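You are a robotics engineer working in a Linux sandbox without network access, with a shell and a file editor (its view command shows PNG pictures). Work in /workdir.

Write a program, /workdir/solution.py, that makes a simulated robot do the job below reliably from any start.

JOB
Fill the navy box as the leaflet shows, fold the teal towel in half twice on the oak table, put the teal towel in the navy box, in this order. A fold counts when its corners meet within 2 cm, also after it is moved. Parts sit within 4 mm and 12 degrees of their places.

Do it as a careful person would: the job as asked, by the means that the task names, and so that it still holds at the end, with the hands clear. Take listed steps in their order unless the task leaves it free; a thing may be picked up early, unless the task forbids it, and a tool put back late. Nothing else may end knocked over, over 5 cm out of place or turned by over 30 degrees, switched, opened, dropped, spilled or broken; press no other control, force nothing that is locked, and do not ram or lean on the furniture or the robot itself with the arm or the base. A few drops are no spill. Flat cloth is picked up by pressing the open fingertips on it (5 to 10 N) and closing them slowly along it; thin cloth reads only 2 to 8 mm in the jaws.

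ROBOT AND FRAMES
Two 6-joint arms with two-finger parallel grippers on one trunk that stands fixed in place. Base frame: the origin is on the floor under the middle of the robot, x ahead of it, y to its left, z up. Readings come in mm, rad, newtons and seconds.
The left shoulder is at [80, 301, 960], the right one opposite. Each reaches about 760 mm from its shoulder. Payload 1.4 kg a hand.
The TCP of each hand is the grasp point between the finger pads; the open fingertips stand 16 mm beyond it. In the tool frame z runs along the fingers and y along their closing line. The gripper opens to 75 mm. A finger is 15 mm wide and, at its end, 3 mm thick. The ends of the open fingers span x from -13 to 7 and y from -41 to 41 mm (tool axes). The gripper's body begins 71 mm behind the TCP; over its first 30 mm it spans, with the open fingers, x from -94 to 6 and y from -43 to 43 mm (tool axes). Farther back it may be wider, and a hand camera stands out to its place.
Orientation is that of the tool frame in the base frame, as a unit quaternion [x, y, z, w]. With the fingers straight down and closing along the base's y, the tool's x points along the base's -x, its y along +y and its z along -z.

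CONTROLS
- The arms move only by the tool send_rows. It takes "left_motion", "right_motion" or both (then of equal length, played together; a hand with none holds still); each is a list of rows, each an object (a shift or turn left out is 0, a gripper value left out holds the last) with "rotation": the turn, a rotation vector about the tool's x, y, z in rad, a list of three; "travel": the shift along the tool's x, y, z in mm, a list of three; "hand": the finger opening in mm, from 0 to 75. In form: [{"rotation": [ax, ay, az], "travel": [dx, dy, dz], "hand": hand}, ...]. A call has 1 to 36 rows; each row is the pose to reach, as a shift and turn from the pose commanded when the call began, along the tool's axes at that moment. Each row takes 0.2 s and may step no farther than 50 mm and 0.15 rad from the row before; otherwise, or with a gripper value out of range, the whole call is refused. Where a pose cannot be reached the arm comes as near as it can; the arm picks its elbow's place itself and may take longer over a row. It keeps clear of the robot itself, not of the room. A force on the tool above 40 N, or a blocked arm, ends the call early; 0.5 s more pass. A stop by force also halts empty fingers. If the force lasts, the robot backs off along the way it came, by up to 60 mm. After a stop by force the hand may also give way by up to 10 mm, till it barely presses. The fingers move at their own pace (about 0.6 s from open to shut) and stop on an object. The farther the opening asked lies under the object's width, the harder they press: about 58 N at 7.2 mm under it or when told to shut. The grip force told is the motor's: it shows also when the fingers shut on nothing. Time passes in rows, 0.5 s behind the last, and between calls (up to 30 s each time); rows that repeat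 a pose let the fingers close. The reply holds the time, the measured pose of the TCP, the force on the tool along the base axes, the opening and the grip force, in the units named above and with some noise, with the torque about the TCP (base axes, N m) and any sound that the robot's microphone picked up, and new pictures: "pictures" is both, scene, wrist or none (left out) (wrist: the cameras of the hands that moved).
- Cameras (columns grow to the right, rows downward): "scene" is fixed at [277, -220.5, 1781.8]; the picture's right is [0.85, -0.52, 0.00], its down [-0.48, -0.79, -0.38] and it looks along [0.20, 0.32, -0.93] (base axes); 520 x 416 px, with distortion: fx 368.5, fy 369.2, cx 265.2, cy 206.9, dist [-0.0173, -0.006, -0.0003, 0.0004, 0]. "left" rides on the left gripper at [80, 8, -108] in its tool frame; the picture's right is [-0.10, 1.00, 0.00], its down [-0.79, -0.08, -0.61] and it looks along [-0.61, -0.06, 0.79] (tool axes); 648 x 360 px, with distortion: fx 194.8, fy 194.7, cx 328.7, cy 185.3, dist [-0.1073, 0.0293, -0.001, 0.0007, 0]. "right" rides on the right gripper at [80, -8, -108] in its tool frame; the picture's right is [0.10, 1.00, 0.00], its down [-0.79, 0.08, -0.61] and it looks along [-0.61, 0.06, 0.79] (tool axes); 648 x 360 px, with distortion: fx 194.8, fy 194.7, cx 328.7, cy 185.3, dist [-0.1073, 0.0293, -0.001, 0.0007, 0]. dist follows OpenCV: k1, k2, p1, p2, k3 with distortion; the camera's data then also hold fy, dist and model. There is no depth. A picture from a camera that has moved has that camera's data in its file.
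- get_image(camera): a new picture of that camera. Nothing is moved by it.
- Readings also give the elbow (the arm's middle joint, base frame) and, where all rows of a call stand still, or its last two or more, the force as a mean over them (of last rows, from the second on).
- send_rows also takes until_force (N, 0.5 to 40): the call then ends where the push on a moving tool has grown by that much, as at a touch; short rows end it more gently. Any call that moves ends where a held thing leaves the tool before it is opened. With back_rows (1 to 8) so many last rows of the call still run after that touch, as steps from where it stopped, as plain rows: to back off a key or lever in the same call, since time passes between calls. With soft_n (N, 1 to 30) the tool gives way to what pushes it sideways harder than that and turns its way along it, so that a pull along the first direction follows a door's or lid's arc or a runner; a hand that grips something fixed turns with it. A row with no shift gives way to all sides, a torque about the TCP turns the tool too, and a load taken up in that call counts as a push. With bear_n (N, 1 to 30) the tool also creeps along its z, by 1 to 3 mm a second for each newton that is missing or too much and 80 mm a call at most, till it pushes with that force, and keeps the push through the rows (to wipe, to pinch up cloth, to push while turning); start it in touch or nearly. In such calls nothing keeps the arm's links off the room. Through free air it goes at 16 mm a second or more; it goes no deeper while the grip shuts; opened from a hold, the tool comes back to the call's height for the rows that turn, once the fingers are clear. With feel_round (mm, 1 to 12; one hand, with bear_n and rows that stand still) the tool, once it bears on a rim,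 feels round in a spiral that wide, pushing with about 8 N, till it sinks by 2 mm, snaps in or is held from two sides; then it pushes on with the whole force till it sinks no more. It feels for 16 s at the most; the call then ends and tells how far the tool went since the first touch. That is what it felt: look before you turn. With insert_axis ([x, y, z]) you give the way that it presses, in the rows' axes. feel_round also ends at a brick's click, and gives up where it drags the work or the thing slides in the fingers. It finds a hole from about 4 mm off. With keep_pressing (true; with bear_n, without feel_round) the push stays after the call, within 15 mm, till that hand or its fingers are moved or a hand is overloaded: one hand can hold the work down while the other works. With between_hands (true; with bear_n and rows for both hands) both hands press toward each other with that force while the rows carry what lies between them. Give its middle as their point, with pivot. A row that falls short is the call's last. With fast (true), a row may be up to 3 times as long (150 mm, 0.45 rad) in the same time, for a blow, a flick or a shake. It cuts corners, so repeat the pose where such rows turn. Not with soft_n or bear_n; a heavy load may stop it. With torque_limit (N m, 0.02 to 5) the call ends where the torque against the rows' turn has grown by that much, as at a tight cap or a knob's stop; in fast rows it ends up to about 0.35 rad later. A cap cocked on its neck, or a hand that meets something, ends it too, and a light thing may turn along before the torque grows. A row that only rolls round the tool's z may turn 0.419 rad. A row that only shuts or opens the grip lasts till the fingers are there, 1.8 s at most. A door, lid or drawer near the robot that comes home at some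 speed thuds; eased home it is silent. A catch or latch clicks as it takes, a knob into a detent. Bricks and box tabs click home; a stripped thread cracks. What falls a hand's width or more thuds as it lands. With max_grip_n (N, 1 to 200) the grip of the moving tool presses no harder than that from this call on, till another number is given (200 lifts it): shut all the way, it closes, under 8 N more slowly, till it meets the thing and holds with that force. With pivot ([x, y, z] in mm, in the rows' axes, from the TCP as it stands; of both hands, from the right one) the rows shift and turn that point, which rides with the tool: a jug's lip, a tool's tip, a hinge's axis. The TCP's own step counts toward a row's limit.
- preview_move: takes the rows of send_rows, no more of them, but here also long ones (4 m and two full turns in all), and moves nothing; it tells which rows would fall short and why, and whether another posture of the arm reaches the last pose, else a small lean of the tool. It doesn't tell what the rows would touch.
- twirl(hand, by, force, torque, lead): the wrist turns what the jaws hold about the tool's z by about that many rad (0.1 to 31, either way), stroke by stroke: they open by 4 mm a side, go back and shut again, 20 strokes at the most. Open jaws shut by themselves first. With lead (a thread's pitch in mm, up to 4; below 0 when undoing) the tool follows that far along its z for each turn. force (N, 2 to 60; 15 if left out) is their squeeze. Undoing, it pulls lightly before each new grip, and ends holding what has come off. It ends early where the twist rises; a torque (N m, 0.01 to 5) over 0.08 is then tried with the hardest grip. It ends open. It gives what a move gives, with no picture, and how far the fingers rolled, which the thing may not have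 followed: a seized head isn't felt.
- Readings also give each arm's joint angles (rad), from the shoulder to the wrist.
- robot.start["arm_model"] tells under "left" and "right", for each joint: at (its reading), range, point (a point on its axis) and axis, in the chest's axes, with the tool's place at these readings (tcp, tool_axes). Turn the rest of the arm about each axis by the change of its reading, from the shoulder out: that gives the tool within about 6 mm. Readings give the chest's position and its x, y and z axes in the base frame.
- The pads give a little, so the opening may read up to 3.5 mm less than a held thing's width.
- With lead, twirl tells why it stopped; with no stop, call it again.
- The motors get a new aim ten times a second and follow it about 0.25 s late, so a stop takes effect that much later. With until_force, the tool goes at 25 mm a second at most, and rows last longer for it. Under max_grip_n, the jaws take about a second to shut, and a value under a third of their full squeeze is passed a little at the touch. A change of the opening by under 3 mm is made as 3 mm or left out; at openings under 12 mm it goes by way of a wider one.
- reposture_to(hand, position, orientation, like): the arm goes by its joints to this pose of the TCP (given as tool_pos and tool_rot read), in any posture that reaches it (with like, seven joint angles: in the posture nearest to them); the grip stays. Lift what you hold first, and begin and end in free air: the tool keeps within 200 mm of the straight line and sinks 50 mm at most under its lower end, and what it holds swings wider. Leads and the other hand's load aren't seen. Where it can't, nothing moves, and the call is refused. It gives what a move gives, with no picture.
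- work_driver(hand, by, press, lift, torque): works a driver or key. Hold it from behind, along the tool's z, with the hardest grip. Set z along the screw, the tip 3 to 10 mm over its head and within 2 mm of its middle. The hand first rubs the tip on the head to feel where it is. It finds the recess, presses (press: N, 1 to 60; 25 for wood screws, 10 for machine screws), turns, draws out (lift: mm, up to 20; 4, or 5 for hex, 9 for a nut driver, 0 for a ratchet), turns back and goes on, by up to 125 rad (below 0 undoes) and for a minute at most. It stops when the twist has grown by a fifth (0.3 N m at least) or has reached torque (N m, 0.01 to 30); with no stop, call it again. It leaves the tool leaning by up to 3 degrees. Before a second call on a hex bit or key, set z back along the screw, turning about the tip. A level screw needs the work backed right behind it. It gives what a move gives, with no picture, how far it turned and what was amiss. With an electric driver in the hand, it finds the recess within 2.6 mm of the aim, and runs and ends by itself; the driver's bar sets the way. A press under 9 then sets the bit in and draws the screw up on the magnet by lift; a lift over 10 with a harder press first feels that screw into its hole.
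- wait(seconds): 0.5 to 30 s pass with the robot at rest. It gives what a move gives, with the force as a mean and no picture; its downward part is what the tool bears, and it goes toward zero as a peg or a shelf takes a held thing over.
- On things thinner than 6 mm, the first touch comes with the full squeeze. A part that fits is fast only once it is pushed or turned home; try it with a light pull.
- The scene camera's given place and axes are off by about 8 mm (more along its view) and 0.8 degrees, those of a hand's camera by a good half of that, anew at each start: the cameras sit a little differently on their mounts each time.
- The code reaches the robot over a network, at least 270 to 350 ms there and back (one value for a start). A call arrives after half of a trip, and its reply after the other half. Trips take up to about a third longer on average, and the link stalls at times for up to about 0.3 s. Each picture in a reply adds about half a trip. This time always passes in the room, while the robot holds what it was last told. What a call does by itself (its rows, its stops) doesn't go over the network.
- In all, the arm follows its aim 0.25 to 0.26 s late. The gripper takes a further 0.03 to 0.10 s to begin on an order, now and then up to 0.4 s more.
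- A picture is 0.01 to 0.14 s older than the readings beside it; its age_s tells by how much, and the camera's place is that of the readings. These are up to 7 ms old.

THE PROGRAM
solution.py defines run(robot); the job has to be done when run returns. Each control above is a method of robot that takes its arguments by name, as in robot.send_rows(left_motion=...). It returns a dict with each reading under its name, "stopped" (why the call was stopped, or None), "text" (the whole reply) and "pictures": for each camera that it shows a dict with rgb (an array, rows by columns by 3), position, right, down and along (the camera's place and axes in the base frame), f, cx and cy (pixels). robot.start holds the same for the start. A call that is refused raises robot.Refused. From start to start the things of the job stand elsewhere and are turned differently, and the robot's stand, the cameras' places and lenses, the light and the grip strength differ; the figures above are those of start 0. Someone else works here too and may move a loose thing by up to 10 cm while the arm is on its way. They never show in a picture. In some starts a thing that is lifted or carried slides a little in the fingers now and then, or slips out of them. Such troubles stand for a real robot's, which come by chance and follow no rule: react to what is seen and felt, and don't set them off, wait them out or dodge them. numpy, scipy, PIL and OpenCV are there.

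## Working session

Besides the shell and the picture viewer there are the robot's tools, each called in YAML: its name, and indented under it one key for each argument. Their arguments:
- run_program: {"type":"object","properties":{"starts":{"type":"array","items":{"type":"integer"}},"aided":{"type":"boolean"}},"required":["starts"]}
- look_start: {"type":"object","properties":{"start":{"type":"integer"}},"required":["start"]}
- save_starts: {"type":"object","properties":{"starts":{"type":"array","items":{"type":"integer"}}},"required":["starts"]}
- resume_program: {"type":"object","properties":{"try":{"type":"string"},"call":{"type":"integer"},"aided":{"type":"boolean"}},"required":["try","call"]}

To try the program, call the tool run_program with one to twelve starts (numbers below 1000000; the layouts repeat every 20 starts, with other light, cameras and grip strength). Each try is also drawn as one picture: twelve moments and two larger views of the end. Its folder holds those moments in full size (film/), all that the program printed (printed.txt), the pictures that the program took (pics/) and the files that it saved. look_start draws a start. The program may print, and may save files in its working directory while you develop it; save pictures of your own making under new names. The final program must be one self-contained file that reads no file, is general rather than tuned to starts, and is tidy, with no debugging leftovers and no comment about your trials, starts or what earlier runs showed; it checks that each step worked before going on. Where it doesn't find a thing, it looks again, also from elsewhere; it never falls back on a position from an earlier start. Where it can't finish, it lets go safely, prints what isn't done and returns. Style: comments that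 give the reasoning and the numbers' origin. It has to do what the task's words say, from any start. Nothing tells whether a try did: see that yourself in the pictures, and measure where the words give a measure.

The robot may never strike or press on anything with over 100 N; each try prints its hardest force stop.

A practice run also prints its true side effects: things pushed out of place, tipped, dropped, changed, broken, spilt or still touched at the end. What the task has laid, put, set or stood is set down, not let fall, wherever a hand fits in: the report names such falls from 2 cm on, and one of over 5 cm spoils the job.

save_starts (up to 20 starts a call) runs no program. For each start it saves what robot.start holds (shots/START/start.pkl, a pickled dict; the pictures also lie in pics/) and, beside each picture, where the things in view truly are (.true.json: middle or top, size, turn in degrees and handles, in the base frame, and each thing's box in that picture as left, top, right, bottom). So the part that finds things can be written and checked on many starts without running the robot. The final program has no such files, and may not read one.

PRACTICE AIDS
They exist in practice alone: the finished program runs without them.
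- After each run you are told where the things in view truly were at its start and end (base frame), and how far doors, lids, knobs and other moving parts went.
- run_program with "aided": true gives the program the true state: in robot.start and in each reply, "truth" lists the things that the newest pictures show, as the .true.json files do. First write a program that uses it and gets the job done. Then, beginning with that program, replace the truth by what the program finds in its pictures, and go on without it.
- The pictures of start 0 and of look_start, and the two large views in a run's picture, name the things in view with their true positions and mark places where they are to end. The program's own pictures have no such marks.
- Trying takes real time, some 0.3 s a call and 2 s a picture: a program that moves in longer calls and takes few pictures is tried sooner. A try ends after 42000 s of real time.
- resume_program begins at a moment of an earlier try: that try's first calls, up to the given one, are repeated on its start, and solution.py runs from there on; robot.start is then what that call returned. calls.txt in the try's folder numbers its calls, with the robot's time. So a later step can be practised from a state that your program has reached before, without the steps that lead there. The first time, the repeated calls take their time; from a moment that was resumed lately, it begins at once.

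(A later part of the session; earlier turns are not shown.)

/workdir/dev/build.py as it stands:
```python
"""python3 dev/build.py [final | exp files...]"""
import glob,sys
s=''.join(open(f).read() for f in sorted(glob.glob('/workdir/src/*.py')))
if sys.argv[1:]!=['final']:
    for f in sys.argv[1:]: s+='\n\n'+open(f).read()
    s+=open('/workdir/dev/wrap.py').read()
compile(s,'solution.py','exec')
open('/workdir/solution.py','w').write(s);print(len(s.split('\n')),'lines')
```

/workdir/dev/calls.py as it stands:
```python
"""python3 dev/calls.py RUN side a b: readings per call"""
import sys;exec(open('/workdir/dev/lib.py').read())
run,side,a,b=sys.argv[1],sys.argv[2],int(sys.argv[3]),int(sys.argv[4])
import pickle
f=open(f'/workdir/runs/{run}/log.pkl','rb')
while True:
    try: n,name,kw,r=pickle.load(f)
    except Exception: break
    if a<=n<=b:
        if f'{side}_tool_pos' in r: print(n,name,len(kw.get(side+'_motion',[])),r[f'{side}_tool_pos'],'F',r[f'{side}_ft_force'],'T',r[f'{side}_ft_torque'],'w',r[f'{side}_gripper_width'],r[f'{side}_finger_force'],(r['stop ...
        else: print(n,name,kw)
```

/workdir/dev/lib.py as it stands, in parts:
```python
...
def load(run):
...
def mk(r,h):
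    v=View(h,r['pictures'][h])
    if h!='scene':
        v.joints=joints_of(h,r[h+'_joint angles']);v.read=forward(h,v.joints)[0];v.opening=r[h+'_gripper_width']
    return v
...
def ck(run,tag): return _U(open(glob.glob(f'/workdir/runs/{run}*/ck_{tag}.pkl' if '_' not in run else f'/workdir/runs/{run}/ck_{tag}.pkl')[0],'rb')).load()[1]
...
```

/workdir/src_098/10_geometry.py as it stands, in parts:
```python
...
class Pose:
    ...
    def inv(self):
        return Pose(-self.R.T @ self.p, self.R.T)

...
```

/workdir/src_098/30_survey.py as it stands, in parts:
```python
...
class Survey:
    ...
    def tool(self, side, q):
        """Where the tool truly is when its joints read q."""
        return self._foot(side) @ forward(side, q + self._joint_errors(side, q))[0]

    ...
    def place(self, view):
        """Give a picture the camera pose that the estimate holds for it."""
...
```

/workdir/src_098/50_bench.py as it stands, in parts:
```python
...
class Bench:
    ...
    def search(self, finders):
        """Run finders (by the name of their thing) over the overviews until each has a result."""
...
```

run_program:
  starts: [341,342,344,352,357,358,361,362]
  aided: true

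```text
start 341: the program ran to its end; ended at 312 s after 162 calls; force stops 0; side effects: none; picture: runs/100_start341/film.png
truly, at the start (base frame, mm): white gift ball middle [305.0, 432.0, 761.0], turned 110.0 degrees; yellow gift ball middle [629.0, 479.0, 761.0], turned 8.0 degrees; pink gift ball middle [480.0, 465.0, 773.0], turned -180.0 degrees; orange golf tee middle [369.0, 395.0, 781.0], turned -90.0 degrees; orange golf tee middle [404.0, 396.0, 781.0], turned -90.0 degrees; orange golf tee middle [440.0, 396.0, 781.0], turned -90.0 degrees; orange golf tee middle [476.0, 396.0, 781.0], turned -90.0 degrees; silver pitch repairer middle [524.0, 395.0, 782.0], turned -90.0 degrees; red ball marker middle [574.0, 395.0, 766.0], turned -90.0 degrees; teal towel middle [525.0, 139.0, 743.0], its own corners [[379.0, 335.0, 743.0], [383.0, -45.0, 743.0], [662.0, -53.0, 743.0], [658.0, 328.0, 745.0]], 100% lying open; oak table top [640.0, 100.0, 740.0], turned -90.0 degrees; navy box top [561.0, -235.0, 746.0], turned -90.0 degrees; navy box middle [500.0, -235.0, 757.0], turned -90.0 degrees; wooden stock block middle [475.0, 432.0, 751.0], turned -90.0 degrees
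truly, at the end (base frame, mm): white gift ball middle [305.0, 432.0, 761.0], turned 110.0 degrees; yellow gift ball middle [649.0, 485.0, 761.0], turned -125.0 degrees; pink gift ball middle [414.0, 527.0, 773.0], turned 149.0 degrees; orange golf tee middle [382.0, 459.0, 781.0], turned -148.0 degrees; orange golf tee middle [418.0, 455.0, 781.0], turned -93.0 degrees; orange golf tee middle [455.0, 458.0, 781.0], turned -102.0 degrees; orange golf tee middle [487.0, 457.0, 781.0], turned -92.0 degrees; silver pitch repairer middle [533.0, 454.0, 782.0], turned -91.0 degrees; red ball marker middle [587.0, 452.0, 766.0], turned -91.0 degrees; teal towel middle [557.0, -241.0, 758.0], its own corners [[469.0, -168.0, 755.0], [468.0, -179.0, 765.0], [464.0, -194.0, 766.0], [473.0, -166.0, 749.0]], 28% lying open; oak table top [640.0, 100.0, 740.0], turned -90.0 degrees; navy box top [561.0, -235.0, 746.0], turned -90.0 degrees; navy box middle [500.0, -235.0, 757.0], turned -90.0 degrees; wooden stock block middle [489.0, 493.0, 751.0], turned -91.0 degrees

start 342: the program ran to its end; ended at 341 s after 173 calls; force stops 0; side effects: none; picture: runs/100_start342/film.png
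truly, at the start (base frame, mm): white gift ball middle [267.0, 434.0, 761.0], turned -61.0 degrees; yellow gift ball middle [591.0, 507.0, 761.0], turned -176.0 degrees; pink gift ball middle [339.0, 548.0, 761.0], turned 150.0 degrees; orange golf tee middle [350.0, 321.0, 781.0], turned -92.0 degrees; orange golf tee middle [386.0, 322.0, 781.0], turned -92.0 degrees; orange golf tee middle [422.0, 320.0, 781.0], turned -92.0 degrees; orange golf tee middle [458.0, 319.0, 781.0], turned -92.0 degrees; silver pitch repairer middle [506.0, 317.0, 782.0], turned -92.0 degrees; red ball marker middle [556.0, 315.0, 766.0], turned -92.0 degrees; teal towel middle [381.0, 89.0, 743.0], its own corners [[245.0, 292.0, 743.0], [230.0, -88.0, 743.0], [508.0, -109.0, 743.0], [523.0, 271.0, 745.0]], 100% lying open; oak table top [540.0, 50.0, 740.0], turned -90.0 degrees; navy box top [461.0, -285.0, 746.0], turned -90.0 degrees; navy box middle [400.0, -285.0, 757.0], turned -90.0 degrees; wooden stock block middle [458.0, 356.0, 751.0], turned -92.0 degrees
truly, at the end (base frame, mm): white gift ball middle [267.0, 434.0, 761.0], turned -61.0 degrees; yellow gift ball middle [549.0, 493.0, 773.0], turned -119.0 degrees; pink gift ball middle [390.0, 499.0, 773.0], turned 153.0 degrees; orange golf tee middle [356.0, 432.0, 781.0], turned -92.0 degrees; orange golf tee middle [392.0, 431.0, 781.0], turned -91.0 degrees; orange golf tee middle [428.0, 429.0, 781.0], turned -93.0 degrees; orange golf tee middle [464.0, 428.0, 781.0], turned -92.0 degrees; silver pitch repairer middle [511.0, 425.0, 782.0], turned -92.0 degrees; red ball marker middle [562.0, 423.0, 766.0], turned -92.0 degrees; teal towel middle [463.0, -297.0, 759.0], its own corners [[392.0, -213.0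, 754.0], [381.0, -221.0, 760.0], [381.0, -219.0, 766.0], [391.0, -221.0, 749.0]], 28% lying open; oak table top [540.0, 50.0, 740.0], turned -90.0 degrees; navy box top [461.0, -285.0, 746.0], turned -90.0 degrees; navy box middle [400.0, -285.0, 757.0], turned -90.0 degrees; wooden stock block middle [463.0, 464.0, 751.0], turned -92.0 degrees

start 344: the program ran to its end; ended at 371 s after 191 calls; force stops 0; side effects: none; picture: runs/100_start344/film.png
truly, at the start (base frame, mm): white gift ball middle [363.0, 558.0, 761.0], turned 81.0 degrees; yellow gift ball middle [232.0, 397.0, 761.0], turned -93.0 degrees; pink gift ball middle [465.0, 548.0, 761.0], turned 68.0 degrees; orange golf tee middle [297.0, 391.0, 781.0], turned -98.0 degrees; orange golf tee middle [332.0, 387.0, 781.0], turned -98.0 degrees; orange golf tee middle [368.0, 383.0, 781.0], turned -98.0 degrees; orange golf tee middle [403.0, 378.0, 781.0], turned -98.0 degrees; silver pitch repairer middle [451.0, 370.0, 782.0], turned -98.0 degrees; red ball marker middle [500.0, 364.0, 766.0], turned -98.0 degrees; teal towel middle [363.0, 115.0, 743.0], its own corners [[207.0, 303.0, 743.0], [231.0, -76.0, 743.0], [510.0, -69.0, 743.0], [485.0, 311.0, 745.0]], 100% lying open; oak table top [540.0, 100.0, 740.0], turned -90.0 degrees; navy box top [461.0, -235.0, 746.0], turned -90.0 degrees; wooden stock block middle [407.0, 414.0, 751.0], turned -98.0 degrees; navy box middle [400.0, -235.0, 757.0], turned -90.0 degrees; leaflet middle [702.0, 101.0, 873.0], turned -86.0 degrees
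truly, at the end (base frame, mm): white gift ball middle [497.0, 502.0, 773.0], turned 74.0 degrees; yellow gift ball middle [232.0, 397.0, 761.0], turned -93.0 degrees; pink gift ball middle [338.0, 520.0, 773.0], turned 83.0 degrees; orange golf tee middle [297.0, 456.0, 781.0], turned -97.0 degrees; orange golf tee middle [332.0, 452.0, 781.0], turned -96.0 degrees; orange golf tee middle [368.0, 448.0, 781.0], turned -89.0 degrees; orange golf tee middle [404.0, 444.0, 781.0], turned -95.0 degrees; silver pitch repairer middle [450.0, 439.0, 783.0], turned -97.0 degrees; red ball marker middle [504.0, 429.0, 766.0], turned -97.0 degrees; teal towel middle [458.0, -241.0, 759.0], its own corners [[370.0, -168.0, 754.0], [370.0, -175.0, 764.0], [373.0, -172.0, 769.0], [378.0, -171.0, 749.0]], 26% lying open; oak table top [540.0, 100.0, 740.0], turned -90.0 degrees; navy box top [461.0, -235.0, 746.0], turned -90.0 degrees; navy box middle [400.0, -235.0, 757.0], turned -90.0 degrees; wooden stock block middle [408.0, 479.0, 751.0], turned -97.0 degrees

start 352: the program ran to its end; ended at 295 s after 150 calls; force stops 0; side effects: none; picture: runs/100_start352/film.png
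truly, at the start (base frame, mm): white gift ball middle [381.0, 582.0, 761.0], turned -11.0 degrees; yellow gift ball middle [665.0, 368.0, 761.0], turned -10.0 degrees; pink gift ball middle [597.0, 580.0, 761.0], turned -14.0 degrees; orange golf tee middle [309.0, 384.0, 781.0], turned -95.0 degrees; orange golf tee middle [345.0, 382.0, 781.0], turned -95.0 degrees; orange golf tee middle [381.0, 379.0, 781.0], turned -95.0 degrees; orange golf tee middle [416.0, 376.0, 781.0], turned -95.0 degrees; silver pitch repairer middle [464.0, 371.0, 782.0], turned -95.0 degrees; red ball marker middle [514.0, 367.0, 766.0], turned -95.0 degrees; teal towel middle [470.0, 98.0, 743.0], its own corners [[326.0, 296.0, 743.0], [327.0, -85.0, 743.0], [605.0, -95.0, 743.0], [604.0, 286.0, 745.0]], 100% lying open; oak table top [590.0, 100.0, 740.0], turned -90.0 degrees; navy box top [511.0, -235.0, 746.0], turned -90.0 degrees; wooden stock block middle [418.0, 413.0, 751.0], turned -95.0 degrees; navy box middle [450.0, -235.0, 757.0], turned -90.0 degrees
truly, at the end (base frame, mm): white gift ball middle [381.0, 582.0, 761.0], turned -11.0 degrees; yellow gift ball middle [665.0, 368.0, 761.0], turned -10.0 degrees; pink gift ball middle [597.0, 580.0, 761.0], turned -14.0 degrees; orange golf tee middle [312.0, 445.0, 781.0], turned -94.0 degrees; orange golf tee middle [348.0, 442.0, 781.0], turned -95.0 degrees; orange golf tee middle [383.0, 440.0, 781.0], turned -94.0 degrees; orange golf tee middle [419.0, 437.0, 781.0], turned -92.0 degrees; silver pitch repairer middle [466.0, 432.0, 782.0], turned -95.0 degrees; red ball marker middle [516.0, 426.0, 766.0], turned -95.0 degrees; teal towel middle [512.0, -241.0, 759.0], its own corners [[430.0, -162.0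, 755.0], [431.0, -165.0, 764.0], [434.0, -167.0, 769.0], [432.0, -167.0, 749.0]], 26% lying open; oak table top [590.0, 100.0, 740.0], turned -90.0 degrees; navy box top [511.0, -235.0, 746.0], turned -90.0 degrees; navy box middle [450.0, -235.0, 757.0], turned -90.0 degrees; wooden stock block middle [420.0, 473.0, 751.0], turned -95.0 degrees

start 357: the program ran to its end; ended at 355 s after 178 calls; force stops 0; side effects: none; picture: runs/100_start357/film.png
truly, at the start (base frame, mm): white gift ball middle [366.0, 292.0, 761.0], turned -100.0 degrees; yellow gift ball middle [589.0, 487.0, 761.0], turned 61.0 degrees; pink gift ball middle [456.0, 527.0, 761.0], turned -142.0 degrees; orange golf tee middle [443.0, 314.0, 781.0], turned -85.0 degrees; orange golf tee middle [478.0, 318.0, 781.0], turned -85.0 degrees; orange golf tee middle [514.0, 321.0, 781.0], turned -85.0 degrees; orange golf tee middle [550.0, 324.0, 781.0], turned -85.0 degrees; silver pitch repairer middle [597.0, 327.0, 782.0], turned -85.0 degrees; red ball marker middle [647.0, 331.0, 766.0], turned -85.0 degrees; teal towel middle [576.0, 66.0, 743.0], its own corners [[437.0, 267.0, 743.0], [428.0, -114.0, 743.0], [706.0, -130.0, 743.0], [715.0, 251.0, 745.0]], 100% lying open; oak table top [690.0, 50.0, 740.0], turned -90.0 degrees; navy box top [611.0, -285.0, 746.0], turned -90.0 degrees; navy box middle [550.0, -285.0, 757.0], turned -90.0 degrees; wooden stock block middle [545.0, 360.0, 751.0], turned -85.0 degrees
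truly, at the end (base frame, mm): white gift ball middle [366.0, 292.0, 761.0], turned -100.0 degrees; yellow gift ball middle [625.0, 487.0, 773.0], turned 5.0 degrees; pink gift ball middle [466.0, 474.0, 773.0], turned -110.0 degrees; orange golf tee middle [441.0, 403.0, 781.0], turned -77.0 degrees; orange golf tee middle [477.0, 406.0, 781.0], turned -85.0 degrees; orange golf tee middle [513.0, 409.0, 781.0], turned -83.0 degrees; orange golf tee middle [548.0, 412.0, 781.0], turned -86.0 degrees; silver pitch repairer middle [595.0, 414.0, 782.0], turned -86.0 degrees; red ball marker middle [647.0, 417.0, 766.0], turned -86.0 degrees; teal towel middle [605.0, -293.0, 759.0], its own corners [[525.0, -213.0, 755.0], [525.0, -216.0, 764.0], [518.0, -228.0, 770.0], [527.0, -216.0, 749.0]], 28% lying open; oak table top [690.0, 50.0, 740.0], turned -90.0 degrees; navy box top [611.0, -285.0, 746.0], turned -90.0 degrees; navy box middle [550.0, -285.0, 757.0], turned -90.0 degrees; wooden stock block middle [543.0, 448.0, 751.0], turned -86.0 degrees

start 358: the program ran to its end; ended at 348 s after 171 calls; force stops 0; side effects: none; picture: runs/100_start358/film.png
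truly, at the start (base frame, mm): white gift ball middle [493.0, 465.0, 761.0], turned 170.0 degrees; yellow gift ball middle [663.0, 346.0, 761.0], turned 80.0 degrees; pink gift ball middle [360.0, 454.0, 761.0], turned -113.0 degrees; orange golf tee middle [369.0, 295.0, 781.0], turned -90.0 degrees; orange golf tee middle [404.0, 296.0, 781.0], turned -90.0 degrees; orange golf tee middle [440.0, 296.0, 781.0], turned -90.0 degrees; orange golf tee middle [476.0, 296.0, 781.0], turned -90.0 degrees; silver pitch repairer middle [524.0, 295.0, 782.0], turned -90.0 degrees; red ball marker middle [574.0, 295.0, 766.0], turned -90.0 degrees; teal towel middle [468.0, 21.0, 743.0], its own corners [[301.0, 199.0, 743.0], [348.0, -178.0, 743.0], [626.0, -154.0, 743.0], [578.0, 224.0, 745.0]], 100% lying open; oak table top [640.0, 0.0, 740.0], turned -90.0 degrees; navy box top [561.0, -335.0, 746.0], turned -90.0 degrees; wooden stock block middle [475.0, 332.0, 751.0], turned -90.0 degrees; navy box middle [500.0, -335.0, 757.0], turned -90.0 degrees
truly, at the end (base frame, mm): white gift ball middle [561.0, 489.0, 773.0], turned -113.0 degrees; yellow gift ball middle [663.0, 346.0, 761.0], turned 80.0 degrees; pink gift ball middle [401.0, 491.0, 773.0], turned -101.0 degrees; orange golf tee middle [369.0, 422.0, 781.0], turned -90.0 degrees; orange golf tee middle [405.0, 419.0, 781.0], turned -91.0 degrees; orange golf tee middle [441.0, 420.0, 781.0], turned -91.0 degrees; orange golf tee middle [477.0, 419.0, 781.0], turned -91.0 degrees; silver pitch repairer middle [522.0, 420.0, 782.0], turned -91.0 degrees; red ball marker middle [574.0, 418.0, 766.0], turned -91.0 degrees; teal towel middle [558.0, -345.0, 759.0], its own corners [[485.0, -258.0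, 755.0], [481.0, -262.0, 766.0], [477.0, -271.0, 768.0], [487.0, -264.0, 749.0]], 27% lying open; oak table top [640.0, 0.0, 740.0], turned -90.0 degrees; navy box top [561.0, -335.0, 746.0], turned -90.0 degrees; navy box middle [500.0, -335.0, 757.0], turned -90.0 degrees; wooden stock block middle [475.0, 458.0, 751.0], turned -91.0 degrees

start 361: the program ran to its end; ended at 314 s after 159 calls; force stops 0; side effects: none; picture: runs/100_start361/film.png
truly, at the start (base frame, mm): white gift ball middle [305.0, 432.0, 761.0], turned 110.0 degrees; yellow gift ball middle [629.0, 479.0, 761.0], turned 8.0 degrees; pink gift ball middle [480.0, 465.0, 773.0], turned -180.0 degrees; orange golf tee middle [369.0, 395.0, 781.0], turned -90.0 degrees; orange golf tee middle [404.0, 396.0, 781.0], turned -90.0 degrees; orange golf tee middle [440.0, 396.0, 781.0], turned -90.0 degrees; orange golf tee middle [476.0, 396.0, 781.0], turned -90.0 degrees; silver pitch repairer middle [524.0, 395.0, 782.0], turned -90.0 degrees; red ball marker middle [574.0, 395.0, 766.0], turned -90.0 degrees; teal towel middle [525.0, 139.0, 743.0], its own corners [[379.0, 335.0, 743.0], [383.0, -45.0, 743.0], [662.0, -53.0, 743.0], [658.0, 328.0, 745.0]], 100% lying open; oak table top [640.0, 100.0, 740.0], turned -90.0 degrees; navy box top [561.0, -235.0, 746.0], turned -90.0 degrees; navy box middle [500.0, -235.0, 757.0], turned -90.0 degrees; wooden stock block middle [475.0, 432.0, 751.0], turned -90.0 degrees
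truly, at the end (base frame, mm): white gift ball middle [305.0, 432.0, 761.0], turned 110.0 degrees; yellow gift ball middle [642.0, 483.0, 761.0], turned -69.0 degrees; pink gift ball middle [409.0, 525.0, 773.0], turned 164.0 degrees; orange golf tee middle [377.0, 457.0, 781.0], turned -94.0 degrees; orange golf tee middle [413.0, 456.0, 781.0], turned -90.0 degrees; orange golf tee middle [447.0, 456.0, 781.0], turned -93.0 degrees; orange golf tee middle [483.0, 452.0, 781.0], turned -89.0 degrees; silver pitch repairer middle [532.0, 453.0, 782.0], turned -91.0 degrees; red ball marker middle [584.0, 454.0, 766.0], turned -90.0 degrees; teal towel middle [563.0, -246.0, 759.0], its own corners [[489.0, -157.0, 754.0], [493.0, -158.0, 765.0], [489.0, -166.0, 770.0], [492.0, -168.0, 749.0]], 27% lying open; oak table top [640.0, 100.0, 740.0], turned -90.0 degrees; navy box top [561.0, -235.0, 746.0], turned -90.0 degrees; navy box middle [500.0, -235.0, 757.0], turned -90.0 degrees; wooden stock block middle [484.0, 491.0, 751.0], turned -91.0 degrees

start 362: the program ran to its end; ended at 333 s after 172 calls; force stops 0; side effects: none; picture: runs/100_start362/film.png
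truly, at the start (base frame, mm): white gift ball middle [267.0, 434.0, 761.0], turned -61.0 degrees; yellow gift ball middle [591.0, 507.0, 761.0], turned -176.0 degrees; pink gift ball middle [339.0, 548.0, 761.0], turned 150.0 degrees; orange golf tee middle [350.0, 321.0, 781.0], turned -92.0 degrees; orange golf tee middle [386.0, 322.0, 781.0], turned -92.0 degrees; orange golf tee middle [422.0, 320.0, 781.0], turned -92.0 degrees; orange golf tee middle [458.0, 319.0, 781.0], turned -92.0 degrees; silver pitch repairer middle [506.0, 317.0, 782.0], turned -92.0 degrees; red ball marker middle [556.0, 315.0, 766.0], turned -92.0 degrees; teal towel middle [381.0, 89.0, 743.0], its own corners [[245.0, 292.0, 743.0], [230.0, -88.0, 743.0], [508.0, -109.0, 743.0], [523.0, 271.0, 745.0]], 100% lying open; oak table top [540.0, 50.0, 740.0], turned -90.0 degrees; navy box top [461.0, -285.0, 746.0], turned -90.0 degrees; navy box middle [400.0, -285.0, 757.0], turned -90.0 degrees; wooden stock block middle [458.0, 356.0, 751.0], turned -92.0 degrees
truly, at the end (base frame, mm): white gift ball middle [267.0, 434.0, 761.0], turned -61.0 degrees; yellow gift ball middle [545.0, 494.0, 773.0], turned -124.0 degrees; pink gift ball middle [385.0, 499.0, 773.0], turned 153.0 degrees; orange golf tee middle [352.0, 432.0, 781.0], turned -91.0 degrees; orange golf tee middle [388.0, 431.0, 781.0], turned -93.0 degrees; orange golf tee middle [424.0, 430.0, 781.0], turned -92.0 degrees; orange golf tee middle [460.0, 425.0, 781.0], turned -93.0 degrees; silver pitch repairer middle [508.0, 425.0, 782.0], turned -92.0 degrees; red ball marker middle [557.0, 424.0, 766.0], turned -92.0 degrees; teal towel middle [457.0, -299.0, 759.0], its own corners [[377.0, -223.0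, 754.0], [371.0, -230.0, 762.0], [367.0, -227.0, 768.0], [379.0, -232.0, 749.0]], 28% lying open; oak table top [540.0, 50.0, 740.0], turned -90.0 degrees; navy box top [461.0, -285.0, 746.0], turned -90.0 degrees; navy box middle [400.0, -285.0, 757.0], turned -90.0 degrees; wooden stock block middle [459.0, 464.0, 751.0], turned -92.0 degrees
```

```bash
cd /workdir && python3 dev/build.py final && cmp solution.py final_098.py && for d in runs/100_*; do echo $d; grep -E "STAGE|PAT|LOST|Error|take . 2" $d/out.txt | sed 's/^\[[0-9 ]*\] //'; done
```

```text
2449 lines
runs/100_start341
STAGE 0 [152. 372.] L[9. 8.] R[-2. 17.] gap101
 take l 2 inset [43. 49.] tip [45. 36.] op 6.6 F 6.0 0.25/0.0
STAGE 1 [138. 188.] 2nd[3,6] 3rd[3,-5] top[0,-22] z[4,18,17] ** 28
STAGE 2 [161. 193.] 2nd[-4,-2] 3rd[-5,-13] top[-8,-29] z[6,16,15] ** 30 bay[-5. -6.]
PAT 22 38 F4 z16 2nd[-4,-2] 3rd[-5,-13] top[-9,-29] z[6,15,15] ** 30
PAT 45 30 F5 z15 2nd[-4,-2] 3rd[-5,-13] top[-9,-28] z[6,16,17] ** 29
runs/100_start342
STAGE 0 [152. 388.] L[ 6. 14.] R[-1. 19.] gap123
 take l 2 inset [44. 48.] tip [47. 36.] op 7.4 F 6.0 0.20/0.0
STAGE 1 [145. 182.] 2nd[6,12] 3rd[-1,3] top[0,1] z[1,17,24] ** 13
STAGE 2 [155. 194.] 2nd[1,8] 3rd[-10,-1] top[-10,2] z[5,14,23] ** 14 bay[ 1. -5.]
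PAT 22 38 F4 z14 2nd[2,8] 3rd[-10,0] top[-10,2] z[5,11,17] ** 14
PAT 45 30 F6 z13 2nd[1,8] 3rd[-10,0] top[-10,2] z[5,11,17] ** 14
runs/100_start344
STAGE 0 [147. 383.] L[1. 8.] R[ 1. 12.] gap115
 take l 2 inset [43. 48.] tip [48. 39.] op 7.0 F 5.0 0.20/0.0
STAGE 1 [141. 180.] 2nd[1,10] 3rd[4,4] top[9,1] z[4,19,24] ** 12
STAGE 2 [152. 191.] 2nd[-8,3] 3rd[-8,-5] top[-4,-1] z[5,17,24] ** 9 bay[-6. -1.]
PAT 22 38 F5 z16 2nd[-8,3] 3rd[-8,-4] top[-5,-1] z[5,15,21] ** 9
PAT 45 30 F6 z14 2nd[-8,3] 3rd[-8,-4] top[-5,-1] z[5,15,20] ** 9
runs/100_start352
STAGE 0 [149. 380.] L[3. 9.] R[-4. 13.] gap70
 take l 2 inset [43. 47.] tip [45. 39.] op 7.0 F 6.0 0.20/0.0
STAGE 1 [142. 178.] 2nd[3,9] 3rd[6,6] top[10,4] z[4,19,24] ** 11
STAGE 2 [158. 194.] 2nd[-2,5] 3rd[-1,1] top[2,0] z[6,17,23] ** 6 bay[ 0. -3.]
PAT 22 38 F3 z16 2nd[-2,5] 3rd[-1,2] top[2,0] z[6,15,20] ** 6
PAT 45 30 F5 z15 2nd[-2,5] 3rd[-1,2] top[2,0] z[6,15,20] ** 6
runs/100_start357
STAGE 0 [153. 383.] L[1. 6.] R[ 3. 10.] gap102
 take l 2 inset [42. 50.] tip [46. 36.] op 8.1 F 6.0 0.45/0.0
STAGE 1 [142. 188.] 2nd[2,6] 3rd[5,1] top[0,-8] z[4,17,23] ** 14
STAGE 2 [162. 201.] 2nd[-3,3] 3rd[-2,0] top[-8,-13] z[6,16,21] ** 17 bay[-7. -6.]
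PAT 22 38 F3 z16 2nd[-2,3] 3rd[-2,0] top[-9,-12] z[6,15,22] ** 17
PAT 45 30 F4 z16 2nd[-2,3] 3rd[-2,0] top[-9,-12] z[6,15,21] ** 17
runs/100_start358
STAGE 0 [148. 376.] L[1. 9.] R[-3. 12.] gap166
 take l 2 inset [45. 47.] tip [50. 37.] op 6.6 F 6.0 0.30/0.0
STAGE 1 [138. 182.] 2nd[0,7] 3rd[0,3] top[-1,-3] z[5,20,23] ** 10
STAGE 2 [156. 198.] 2nd[-1,6] 3rd[-5,2] top[-8,-7] z[6,19,21] ** 15 bay[-5. -9.]
PAT 22 38 F4 z15 2nd[-1,6] 3rd[-5,3] top[-8,-7] z[6,17,19] ** 15
PAT 45 30 F5 z15 2nd[-2,6] 3rd[-6,2] top[-10,-7] z[6,17,19] ** 15
runs/100_start361
STAGE 0 [148. 372.] L[ 3. 11.] R[-3. 14.] gap98
 take l 2 inset [44. 48.] tip [47. 36.] op 6.7 F 5.0 0.25/0.0
STAGE 1 [141. 185.] 2nd[2,11] 3rd[9,10] top[11,7] z[2,19,24] ** 13
STAGE 2 [171. 212.] 2nd[-3,10] 3rd[1,10] top[-1,2] z[5,17,22] ** 10 bay[ 5. -5.]
PAT 22 38 F3 z15 2nd[-3,10] 3rd[1,10] top[-2,2] z[5,16,22] ** 10
PAT 45 30 F3 z15 2nd[-3,11] 3rd[1,10] top[-3,2] z[5,16,21] ** 11
runs/100_start362
STAGE 0 [153. 385.] L[ 2. 12.] R[ 0. 18.] gap120
 take l 2 inset [43. 47.] tip [45. 35.] op 8.0 F 7.0 0.20/0.0
STAGE 1 [140. 187.] 2nd[2,12] 3rd[1,3] top[-3,2] z[2,19,25] ** 12
STAGE 2 [155. 193.] 2nd[-3,9] 3rd[-7,1] top[-11,5] z[5,16,24] ** 12 bay[-5. -8.]
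PAT 22 38 F5 z13 2nd[-3,9] 3rd[-8,2] top[-12,6] z[5,13,20] ** 13
PAT 45 30 F6 z13 2nd[-2,9] 3rd[-8,2] top[-12,5] z[5,13,19] ** 13
```

```bash
cd /workdir; cat dev/lib.py; cat dev/mid3.py; cat dev/land.py
```

```text
import glob,pickle,sys,json
for _f in sorted(glob.glob('/workdir/src/*.py')): exec(compile(open(_f).read(),_f,'exec'))
from show import mont,lab,scat
np.set_printoptions(precision=2,suppress=True,linewidth=170)
def load(run):
    import os
    f=open(glob.glob(f'/workdir/runs/{run}*/log.pkl' if '_' not in run else f'/workdir/runs/{run}/log.pkl')[0],'rb');L=[]
    while True:
        try: n,name,kw,r=pickle.load(f)
        except EOFError: return L
        for v in r['pictures'].values(): v['rgb']=cv2.imdecode(v['rgb'],1)
        if name=='get_image': r={**L[-1][3],**r}
        L.append((n,name,kw,r))
def mk(r,h):
    v=View(h,r['pictures'][h])
    if h!='scene':
        v.joints=joints_of(h,r[h+'_joint angles']);v.read=forward(h,v.joints)[0];v.opening=r[h+'_gripper_width']
    return v
def old(run):
    return pickle.load(open(f'/workdir/runs/{run}/log.pkl','rb'))
def top(v,pose,z,xr,yr,sc=3):
    xs=np.arange(xr[0],xr[1],1/sc);ys=np.arange(yr[1],yr[0],-1/sc)
    P=np.stack(np.broadcast_arrays(xs[None,:],ys[:,None],z),-1)
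    return np.clip(v.colours(v.project(pose@P)),0,255).astype(np.uint8)[...,::-1].copy()
def shot(s):
    st=pickle.load(open(f'/workdir/shots/{s}/start.pkl','rb'));T={}
    for c in('left','right','scene'):
        for t in json.load(open(f'/workdir/shots/{s}/pics/000_{c}.true.json'))['things']:
            if 'centre' in t: T[t['name']]=t
    return st,T
class _U(pickle.Unpickler):
    def persistent_load(self,k): return None if k in('robot','none') else globals()[k[2:]]
def ck(run,tag): return _U(open(glob.glob(f'/workdir/runs/{run}*/ck_{tag}.pkl' if '_' not in run else f'/workdir/runs/{run}/ck_{tag}.pkl')[0],'rb')).load()[1]
def vw(L,n,survey,h=None):
    r=[x for x in L if x[0]>=n and x[1]=='get_image'][0][3];h=h or list(r['pictures'])[0]
    return survey.place(mk(r,h))
def draw(v,pts,crop,sc=6,cols=((0,255,255),(255,0,255),(255,255,0),(0,0,255))):
    im=cv2.resize(np.clip(v.rgb,0,255).astype(np.uint8)[crop[1]:crop[3],crop[0]:crop[2],::-1],None,fx=sc,fy=sc,interpolation=cv2.INTER_CUBIC)
    for P,c in zip(pts,cols):
        for p in np.atleast_2d(P): cv2.circle(im,tuple(int(x) for x in (p-crop[:2]+0.5)*sc),1,c,-1)
    return im
def aims(L,h):
    """per send_rows call of this arm: n, list of aim joints per row, reading joints"""
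    aim=forward(h,joints_of(h,L[0][3][h+'_joint angles']))[0];out=[]
    for n,name,kw,r in L[1:]:
        q=joints_of(h,r[h+'_joint angles'])
        if name=='send_rows' and h+'_motion' in kw:
            ps=[aim@Pose(x['travel'],turn(x['rotation'])) for x in kw[h+'_motion']]
            out.append((n,[inverse(h,aim)]+[inverse(h,p) for p in ps],q,r));aim=ps[-1]
        if name=='reposture_to' and kw['hand']==h: aim=Pose(kw['position'],Rotation.from_quat(kw['orientation']).as_matrix())
        elif name=='send_rows' and r['stopped']: aim=forward(h,q)[0]
    return out
"""true corners (3rd, top) relative to the TCP at mid-flip, and the result"""
from lib import *
for d in sum((sorted(glob.glob(f"/workdir/runs/{r}*")) for r in sys.argv[1:]),[]):
    run=d.split('/')[-1];T=[l for l in open(d+'/out.txt') if ' 2 inset' in l];S=[l for l in open(d+'/out.txt') if '3rd[' in l]
    if len(T)!=1 or not S: continue
    n0=int(T[-1][1:].split()[0]);L=load(run)
    f=ck(run,'f2');sv=f.rig.survey
    x=[x for x in L if x[0]>=n0 and x[1]=='get_image'][0]
    v=vw(L,n0,sv);C=np.array([t for t in x[3]['truth'] if t['name']=='teal towel'][0]['own_corners'])+f.bench.OFF
    a,b=C[1]-v.tool.p,C[2]-v.tool.p
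    print(run[1:3],run[-2:],a.round(),b.round(),'d',(a-b).round(),round(norm(a)),round(norm(b)),v.opening,re.search(r'3rd.*top\S*',S[0]).group(0))
"""flip landing budget in x"""
from lib import *
import re
R=[]
for d in sorted(sum((glob.glob(f'/workdir/runs/{r}_*') for r in sys.argv[1:]),[])):
    run=d.split('/')[-1];T=open(d+'/out.txt').read()
    m=list(re.finditer(r'\[(\d+) \d+\]  take (.) 2 inset \[ ?(\d+)\. +(\d+)\.\] tip \[ ?(\d+)\. +(\d+).*op (\S+) F \S+ (\S+)/',T))
    if not m: continue
    m=m[-1];n0=int(m[1]);ins=int(m[3]);tipx=int(m[5]);lean=float(m[8])
    top=[int(v) for v in re.search(r'STAGE 1.*3rd\[(-?\d+),(-?\d+)\] top\[(-?\d+),(-?\d+)',T).groups()]
    f=ck(run,'f1' if glob.glob(d+'/ck_f1*') else 't1');S=f.bench.rig.survey;OFF=f.bench.OFF;L=load(run)
    def at(x):
        v=S.place(mk(x[3],'left'));return v,np.array([t for t in x[3]['truth'] if t['name']=='teal towel'][0]['own_corners'])+OFF
    ims=[x for x in L if x[1]=='get_image' and 'left' in x[3]['pictures']]
    v0,C0=at([x for x in ims if x[0]<n0][-1]);v,C=at([x for x in ims if x[0]>n0][0]);v2,C2=at([x for x in ims if x[0]>n0][1])
    s0=cloth_corner(v0,f.frame,np.r_[f.size*[-.5,-.5],6],30);s=cloth_corner(v,f.frame,np.r_[-70,190,6.],30)
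    if s is None or s0 is None: print(run,'none');continue
    tip=v.tool@[6,4,16];X=f.frame.R[:,0]
    row=[lean,(s0-C0[2])@X,(C0[1]-C0[2])@X,tipx-ins,(C[2]-tip)@X+ins,(s-C[3])@X,(C[0]-C[3])@X,(C2[3]-C[3])@X,np.degrees(f.frame.yaw),8.5+(s-C[3]+C[2]-tip)@X+ins,top[2]]
    R.append(row);print(run.ljust(13),' '.join(f'{x:6.1f}' for x in row))
R=np.array(R);print('lean s0err 3rd-top tip-ins held miderr 2nd-bot botmove yaw pred top');print(R.mean(0));print(R.std(0));print(np.corrcoef(R.T)[-1])
print('resid',(R[:,-1]-R[:,-2]).mean(),(R[:,-1]-R[:,-2]).std());np.save('/tmp/R.npy',R)
```

```bash
cd /workdir && sed -n 1,120p src/20_view.py; grep -n -A6 "def is_teal\|def is_pale" src/*.py
```

```text
# ---------------------------------------------------------------- pictures

class View:
    """One picture with its lens; `pose` is the best estimate of where it was taken from."""

    def __init__(self, name, picture):
        self.name = name
        self.rgb = cv2.GaussianBlur(picture["rgb"].astype(np.float32), (0, 0), 0.6)
        axes = np.array([picture["right"], picture["down"], picture["along"]], float).T
        self.told = Pose(picture["position"], Rotation.from_matrix(axes).as_matrix())
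        self.pose = self.told
        self.focal = np.array([picture["f"], picture.get("fy", picture["f"])], float)
        self.centre = np.array([picture["cx"], picture["cy"]], float)
        self.lens = np.array(picture.get("dist", np.zeros(5)), float)
        self.size = np.array(self.rgb.shape[1::-1])
        # For a hand's camera: the tool's estimated pose, the arm's joints and the opening.
        self.tool = self.joints = self.opening = None

    def _distort(self, n):
        k1, k2, p1, p2, k3 = self.lens
        x, y = n[..., 0], n[..., 1]
        r = x * x + y * y
        gain = 1 + r * (k1 + r * (k2 + r * k3))
        return np.stack([x * gain + 2 * p1 * x * y + p2 * (r + 2 * x * x),
                         y * gain + 2 * p2 * x * y + p1 * (r + 2 * y * y)], -1)

    def project(self, points, pose=None):
        """Pixels of points; those behind the camera or far off its axis land outside."""
        pose = pose or self.pose
        local = (np.asarray(points, float) - pose.p) @ pose.R
        flat = local[..., :2] / np.maximum(local[..., 2:], 1e-3)
        flat *= np.minimum(1, 2.5 / (np.linalg.norm(flat, axis=-1, keepdims=True) + 1e-9))
        return self._distort(flat) * self.focal + self.centre

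    def rays(self, pixels):
        seen = (np.asarray(pixels, float) - self.centre) / self.focal
        flat = seen.copy()
        for _ in range(25):
            flat += 0.6 * (seen - self._distort(flat))
        rays = np.concatenate([flat, np.ones(flat.shape[:-1] + (1,))], -1) @ self.pose.R.T
        return rays / np.linalg.norm(rays, axis=-1, keepdims=True)

    def on_level(self, pixels, z):
        """Where the pixels' rays meet the level plane at height z."""
        rays = self.rays(pixels)
        return self.pose.p + rays * (z - self.pose.p[2]) / np.minimum(rays[..., 2:], -1e-3)

    def inside(self, pixels, border=2):
        return ((pixels >= border) & (pixels <= self.size - 1 - border)).all(-1)

    def behind_hand(self, points):
        """Which points the camera's own gripper hides, judged where their rays pass its front."""
        if self.tool is None:
            return np.zeros(points.shape[:-1], bool)
        eye, local = self.tool.inv() @ self.pose.p, self.tool.inv() @ points
        share = (eye[0] - 6) / np.maximum(eye[0] - local[..., 0], 1e-3)
        _, y, z = np.moveaxis(eye + (local - eye) * share[..., None], -1, 0)
        beside = np.abs(y) - self.opening / 2
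        finger = (z < 19) & (beside > -3 - (16 - z) * 0.12) & (beside < 6 + (16 - z) * 0.45)
        return (share < 1) & (finger | (z < -45) & (np.abs(y) < 75))

    def colours(self, pixels):
        """Interpolated colours at an array of pixels; black outside the picture."""
        flat = pixels.reshape(-1, 2).astype(np.float32)
        count = len(flat)
        flat = np.pad(flat, ((0, -count % 1024), (0, 0))).reshape(-1, 1024, 2)
        found = cv2.remap(self.rgb, flat, None, cv2.INTER_LINEAR)
        return found.reshape(-1, 3)[:count].reshape(pixels.shape[:-1] + (3,))

    def scale(self, point):
        """Pixels to a millimetre at this point."""
        return self.focal[0] / norm(point - self.pose.p)


# Colours are told by red and blue as shares of green, which the light's brightness leaves alone.
# The bounds lie well outside the things' own shares, as a colour cast shifts these by a tenth.

def channels(rgb):
    return rgb[..., 0], rgb[..., 1], rgb[..., 2]


def hue(red, blue, darkest):
    def test(rgb):
        r, g, b = channels(rgb)
        return ((r >= red[0] * g) & (r <= red[1] * g) & (b >= blue[0] * g) & (b <= blue[1] * g)
                & (np.maximum(np.maximum(r, g), b) > darkest))
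    return test


is_wood = hue((1.0, 1.6), (0.4, 0.93), 45)       # table 1.12 and 0.79, block 1.32 and 0.66
is_green = hue((0.0, 0.72), (0.3, 0.86), 22)     # 0.45 and 0.66
is_navy = hue((0.5, 1.2), (1.15, 4.0), 12)       # 0.82 and 1.46
is_teal = hue((0.0, 0.66), (0.88, 1.4), 30)      # 0.33 and 1.07
is_orange = hue((1.6, 9.0), (0.0, 1.0), 15)      # a tee in the fingers' shade: 2.3 and 0.4
is_pale = hue((0.8, 1.12), (0.86, 1.2), 105)     # the towel's stripes
IS_BALL = {"pink": hue((1.35, 3.5), (1.02, 2.2), 70), "yellow": hue((0.75, 1.2), (0.0, 0.52), 70),
           "white": hue((0.8, 1.33), (0.87, 1.25), 80)}  # it mirrors what stands near


def redness(rgb):
    return np.log((rgb[..., 0] + 4) / (rgb[..., 1] + 4))


def is_grey(rgb):
    return rgb.max(-1) - rgb.min(-1) < 0.2 * rgb.max(-1) + 6


# A contrast rates the colours just inside and just outside a supposed edge. It gives the
# strength of the step and whether these colours can belong to that edge at all.

def hole_in_insert(inner, outer):
    step = outer[..., 1] - inner[..., 1]
    return step, is_green(outer) & (step > 0.12 * outer[..., 1])


def rim_of_box(inner, outer):
    step = outer[..., 1] - inner[..., 1]
    return step / 2, (is_wood(outer) | is_teal(outer)) & (inner[..., 2] > inner[..., 0]) & (step > 25)
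```

```bash
cd /workdir && cat > dev/mid4.py <<'E'
"""dataset of mid-flip views -> /tmp/mid.pkl"""
from lib import *
import re
D=[]
for d in sorted(sum((glob.glob(f'/workdir/runs/{r}_*') for r in sys.argv[1:]),[])):
    run=d.split('/')[-1];T=open(d+'/out.txt').read()
    m=list(re.finditer(r'\[(\d+) \d+\]  take (.) 2 inset \[ ?(\d+)\. +(\d+)\.\] tip \[ ?(\d+)\. +(\d+).*op (\S+) F \S+ (\S+)/',T))
    s=re.search(r'STAGE 1.*2nd\[(-?\d+),(-?\d+)\] 3rd\[(-?\d+),(-?\d+)\] top\[(-?\d+),(-?\d+)',T)
    s2=re.search(r'STAGE 2.*2nd\[(-?\d+),(-?\d+)\] 3rd\[(-?\d+),(-?\d+)\] top\[(-?\d+),(-?\d+)',T)
    if not m or not s: print(run,'skip');continue
    m=m[-1];n0=int(m[1]);side={'l':'left','r':'right'}[m[2]]
    f=ck(run,'f1' if glob.glob(d+'/ck_f1*') else 't1');S=f.bench.rig.survey;OFF=f.bench.OFF;L=load(run)
    x=[x for x in L if x[1]=='get_image' and side in x[3]['pictures'] and x[0]>n0][0]
    v=S.place(mk(x[3],side));C=np.array([t for t in x[3]['truth'] if t['name']=='teal towel'][0]['own_corners'])+OFF
    e=dict(run=run,v=v,C=C,frame=f.frame,inset=[int(m[3]),int(m[4])],tip=[int(m[5]),int(m[6])],op=float(m[7]),lean=float(m[8]),table=np.array(s.groups(),int).reshape(3,2),box=s2 and np.array(s2.groups(),int).reshape(3,2))
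    D.append(e);print(run,e['inset'],e['tip'],e['op'],v.opening,e['lean'],e['table'].tolist(),(v.tool.inv()@C[1]).round(),(v.tool.inv()@C[2]).round())
pickle.dump(D,open('/tmp/mid.pkl','wb'))
E
python3 dev/mid4.py 085 087 088 089 090 100 | sed 's/_start/_/;s/, /,/g;s/\. */ /g'
```

```text
085_40 [44,46] [46,35] 7 1 6 3 0 6 [[-2,10],[4,4],[7,2]] [ 28 -10 -30 ] [ 17 -28 2 ]
085_41 [47,47] [51,36] 6 5 6 1 0 3 [[-3,10],[5,9],[10,4]] [ 49 6 -28 ] [ 31 -30 1 ]
085_42 [43,46] [48,38] 5 9 5 6 0 2 [[0,10],[10,15],[7,7]] [ 36 7 -23 ] [ 32 -28 6 ]
085_53 [44,49] [46,38] 7 3 6 6 0 25 [[-2,7],[5,3],[4,-2]] [ 40 -1 -21 ] [ 26 -33 7 ]
085_56 [43,49] [48,42] 7 4 6 6 0 2 [[-1,10],[7,7],[9,3]] [ 45 1 -20 ] [ 27 -29 9 ]
085_57 [47,46] [48,36] 6 3 5 5 0 55 [[6,7],[4,4],[9,3]] [ 29 -10 -30 ] [ 15 -27 -1 ]
085_58 [44,47] [48,39] 7 1 6 4 0 3 [[-2,11],[-1,6],[4,3]] [ 45 -1 -25 ] [ 25 -29 3 ]
085_59 [43,46] [49,42] 5 7 5 4 0 2 [[1,10],[11,12],[7,5]] [ 43 7 -20 ] [ 39 -26 5 ]
085_61 [43,48] [46,33] 7 3 6 7 0 25 [[0,9],[2,7],[4,2]] [ 45 1 -27 ] [ 30 -25 -0 ]
085_66 [46,48] [51,40] 6 7 6 1 0 3 [[-4,9],[0,7],[5,4]] [ 44 2 -26 ] [ 29 -32 3 ]
085_70 [44,48] [52,41] 5 5 5 5 0 35 [[0,11],[3,11],[8,8]] [ 41 -2 -27 ] [ 27 -27 6 ]
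085_72 [42,51] [46,43] 6 9 6 4 0 2 [[-4,13],[0,3],[7,1]] [ 43 5 -20 ] [ 29 -25 12 ]
087_100 [44,47] [48,34] 6 1 5 8 0 65 [[-1,10],[4,4],[7,2]] [ 28 -14 -30 ] [ 17 -30 2 ]
087_114 [46,48] [50,40] 5 8 5 4 0 25 [[1,11],[6,10],[13,5]] [ 49 1 -25 ] [ 32 -29 6 ]
087_117 [43,46] [48,37] 5 9 5 4 0 6 [[0,10],[-3,9],[1,7]] [ 19 -23 -18 ] [ 14 -27 5 ]
087_120 [44,48] [47,37] 7 0 6 5 0 45 [[-2,10],[1,3],[8,0]] [ 34 -7 -24 ] [ 23 -30 4 ]
087_134 [42,50] [48,41] 5 8 5 6 0 2 [[0,12],[10,8],[16,5]] [ 43 5 -20 ] [ 31 -24 11 ]
087_137 [46,48] [49,35] 6 7 6 0 0 4 [[0,10],[4,4],[8,0]] [ 39 -3 -26 ] [ 26 -28 3 ]
087_140 [45,47] [51,35] 5 8 5 3 0 65 [[1,7],[-2,16],[6,6]] [ 14 -25 -6 ] [ 20 -27 10 ]
087_157 [45,47] [47,36] 7 1 6 1 0 6 [[0,10],[6,5],[12,4]] [ 32 -7 -31 ] [ 14 -29 0 ]
087_177 [44,47] [47,36] 7 2 6 5 0 55 [[1,9],[-3,2],[2,1]] [ 33 -9 -28 ] [ 17 -28 1 ]
087_197 [45,47] [48,35] 7 0 6 5 0 45 [[-4,9],[-3,-2],[1,-4]] [ 33 -7 -27 ] [ 22 -28 1 ]
087_94 [44,50] [47,39] 7 3 6 6 0 2 [[-2,10],[9,6],[14,3]] [ 41 5 -22 ] [ 27 -24 7 ]
087_97 [44,46] [46,36] 8 1 6 7 0 65 [[-1,10],[-3,6],[1,2]] [ 28 -8 -32 ] [ 15 -29 4 ]
088_100 [45,48] [48,37] 7 3 6 5 0 5 [[1,7],[7,5],[8,-1]] [ 13 -27 -9 ] [ 13 -30 11 ]
088_117 [44,47] [49,37] 6 8 6 3 0 6 [[-1,10],[-10,7],[-5,3]] [ 29 -11 -27 ] [ 25 -27 0 ]
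088_120 [43,46] [46,37] 7 0 6 2 0 6 [[-3,11],[-1,1],[7,2]] [ 33 11 -23 ] [ 29 -26 9 ]
088_137 [44,47] [49,37] 7 0 6 7 0 55 [[2,10],[-3,3],[1,0]] [ 34 5 -30 ] [ 22 -27 2 ]
088_140 [44,46] [46,32] 7 7 6 7 0 6 [[0,9],[0,7],[2,2]] [ 26 -19 -18 ] [ 24 -28 3 ]
088_157 [43,48] [46,35] 6 8 6 1 0 55 [[0,10],[15,9],[17,3]] [ 25 -2 -32 ] [ 21 -27 5 ]
088_160 [45,47] [49,35] 5 7 5 3 0 6 [[0,9],[6,8],[9,5]] [ 32 -5 -31 ] [ 21 -27 -0 ]
088_97 [46,46] [49,34] 7 4 6 7 0 55 [[-3,10],[-4,1],[4,1]] [ 37 -0 -31 ] [ 28 -27 -3 ]
089_200 skip
089_201 skip
089_202 skip
089_203 skip
089_204 skip
089_205 skip
089_206 skip
089_207 skip
089_208 skip
089_209 skip
089_210 skip
089_211 skip
090_212 skip
090_213 skip
090_214 skip
090_215 skip
090_216 skip
090_217 skip
090_218 skip
090_219 skip
090_220 skip
090_221 skip
090_234 skip
090_237 skip
100_341 [43,49] [45,36] 6 6 3 5 0 25 [[3,6],[3,-5],[0,-22]] [ 22 -27 5 ] [ 10 -32 15 ]
100_342 [44,48] [47,36] 7 4 6 6 0 2 [[6,12],[-1,3],[0,1]] [ 35 4 -21 ] [ 29 -28 7 ]
100_344 [43,48] [48,39] 7 0 6 3 0 2 [[1,10],[4,4],[9,1]] [ 39 -0 -20 ] [ 26 -29 10 ]
100_352 [43,47] [45,39] 7 0 6 5 0 2 [[3,9],[6,6],[10,4]] [ 46 1 -20 ] [ 30 -29 7 ]
100_357 [42,50] [46,36] 8 1 6 3 0 45 [[2,6],[5,1],[0,-8]] [ 21 -1 -27 ] [ 27 -24 1 ]
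100_358 [45,47] [50,37] 6 6 6 3 0 3 [[0,7],[0,3],[-1,-3]] [ 41 4 -25 ] [ 33 -30 5 ]
100_361 [44,48] [47,36] 6 7 6 4 0 25 [[2,11],[9,10],[11,7]] [ 38 10 -22 ] [ 29 -23 4 ]
100_362 [43,47] [45,35] 8 0 6 5 0 2 [[2,12],[1,3],[-3,2]] [ 40 3 -18 ] [ 33 -30 5 ]
```

```bash
cd /workdir && grep -E "3rd|take . 2" runs/089_start201/out.txt runs/090_start237/out.txt | cut -c1-170; cat runs/100_start341/out.txt | tail -12 | cut -c1-200; python3 dev/calls.py 100_start341 left 118 130 2>&1 | cut -c1-170
```

```text
runs/089_start201/out.txt:[332 640]  take l 2 inset [46. 47.] tip [46. 37.] op 5.3 F 6.0 0.25/0.0
runs/089_start201/out.txt:[339 656] NOTE towel [141. 188.] 2nd[-1,12] 3rd[12,6] top[15,-10] z[5,19,18] ** 27
runs/089_start201/out.txt:[356 699] NOTE towel [170. 188.] 2nd[-3,5] 3rd[11,5] top[9,-7] z[7,17,19] ** 17 bay[ 5. -6.]
runs/090_start237/out.txt:[324 606]  take l 2 inset [44. 46.] tip [50. 36.] op 6.1 F 5.0 0.60/0.0
runs/090_start237/out.txt:[331 623] NOTE towel [137. 192.] 2nd[-5,4] 3rd[4,23] top[-1,7] z[5,17,23] ** 23
runs/090_start237/out.txt:[346 667] NOTE towel [167. 200.] 2nd[-4,4] 3rd[0,21] top[-6,8] z[5,19,21] ** 21 bay[-2. 16.]
[104 181]  foot [-0. -1.] [[0.0, 192.0], [1.0, -189.0]]
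[110 200] STAGE 0 [152. 372.] L[9. 8.] R[-2. 17.] gap101
[110 200] checkpoint f1
[118 221]  take l 2 inset [43. 49.] tip [45. 36.] op 6.6 F 6.0 0.25/0.0
[125 237] STAGE 1 [138. 188.] 2nd[3,6] 3rd[3,-5] top[0,-22] z[4,18,17] ** 28
[125 237] checkpoint f2
[134 258]  take r 4 inset [69. 41.] tip [76. 48.] op 9.2 F 9.0 0.45/0.0
[143 280] STAGE 2 [161. 193.] 2nd[-4,-2] 3rd[-5,-13] top[-8,-29] z[6,16,15] ** 30 bay[-5. -6.]
[143 280] checkpoint f3
[153 296] PAT 22 38 F4 z16 2nd[-4,-2] 3rd[-5,-13] top[-9,-29] z[6,15,15] ** 30
[162 311] PAT 45 30 F5 z15 2nd[-4,-2] 3rd[-5,-13] top[-9,-28] z[6,16,17] ** 29
[162 311] real 884
118 send_rows 15 [416.8, 31.0, 768.9] F [-2.1, -1.0, 6.0] T [0.01, 0.0, 0.03] w 6.6 25.0 
119 send_rows 24 [408.5, 280.8, 855.3] F [1.7, 0.5, 0.6] T [0.12, -0.02, 0.02] w 3.5 58.9 
120 get_image {'camera': 'left'}
121 send_rows 11 [408.8, 328.5, 774.0] F [-1.7, -0.4, 2.3] T [0.12, 0.01, 0.03] w 3.5 58.8 
122 send_rows 8 [410.0, 369.4, 800.4] F [-1.5, -0.1, -0.9] T [0.02, 0.02, 0.04] w 59.6 0.1 
123 send_rows 7 [406.6, 366.5, 881.1] F [0.0, 0.1, -0.1] T [0.0, -0.02, 0.04] w 59.6 0.0 
124 send_rows 7 [377.7, 279.8, 963.1] F [-2.3, -0.8, -0.8] T [-0.02, -0.03, 0.02] w 74.6 0.0 
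125 get_image {'camera': 'left'}
126 send_rows 10 [204.6, 517.5, 956.1] F [0.7, 1.1, -0.2] T [0.01, -0.03, 0.01] w 74.6 0.0 
127 send_rows 0 [204.5, 517.6, 956.1] F [0.6, 0.0, 1.4] T [0.04, 0.01, 0.01] w 74.6 0.1 
128 get_image {'camera': 'right'}
129 send_rows 0 [204.6, 517.6, 956.1] F [0.1, -0.3, 0.6] T [0.02, 0.01, 0.02] w 74.6 0.0 
130 send_rows 0 [204.6, 517.6, 956.1] F [0.5, 0.9, -0.3] T [0.0, -0.03, -0.02] w 74.6 0.1 
```

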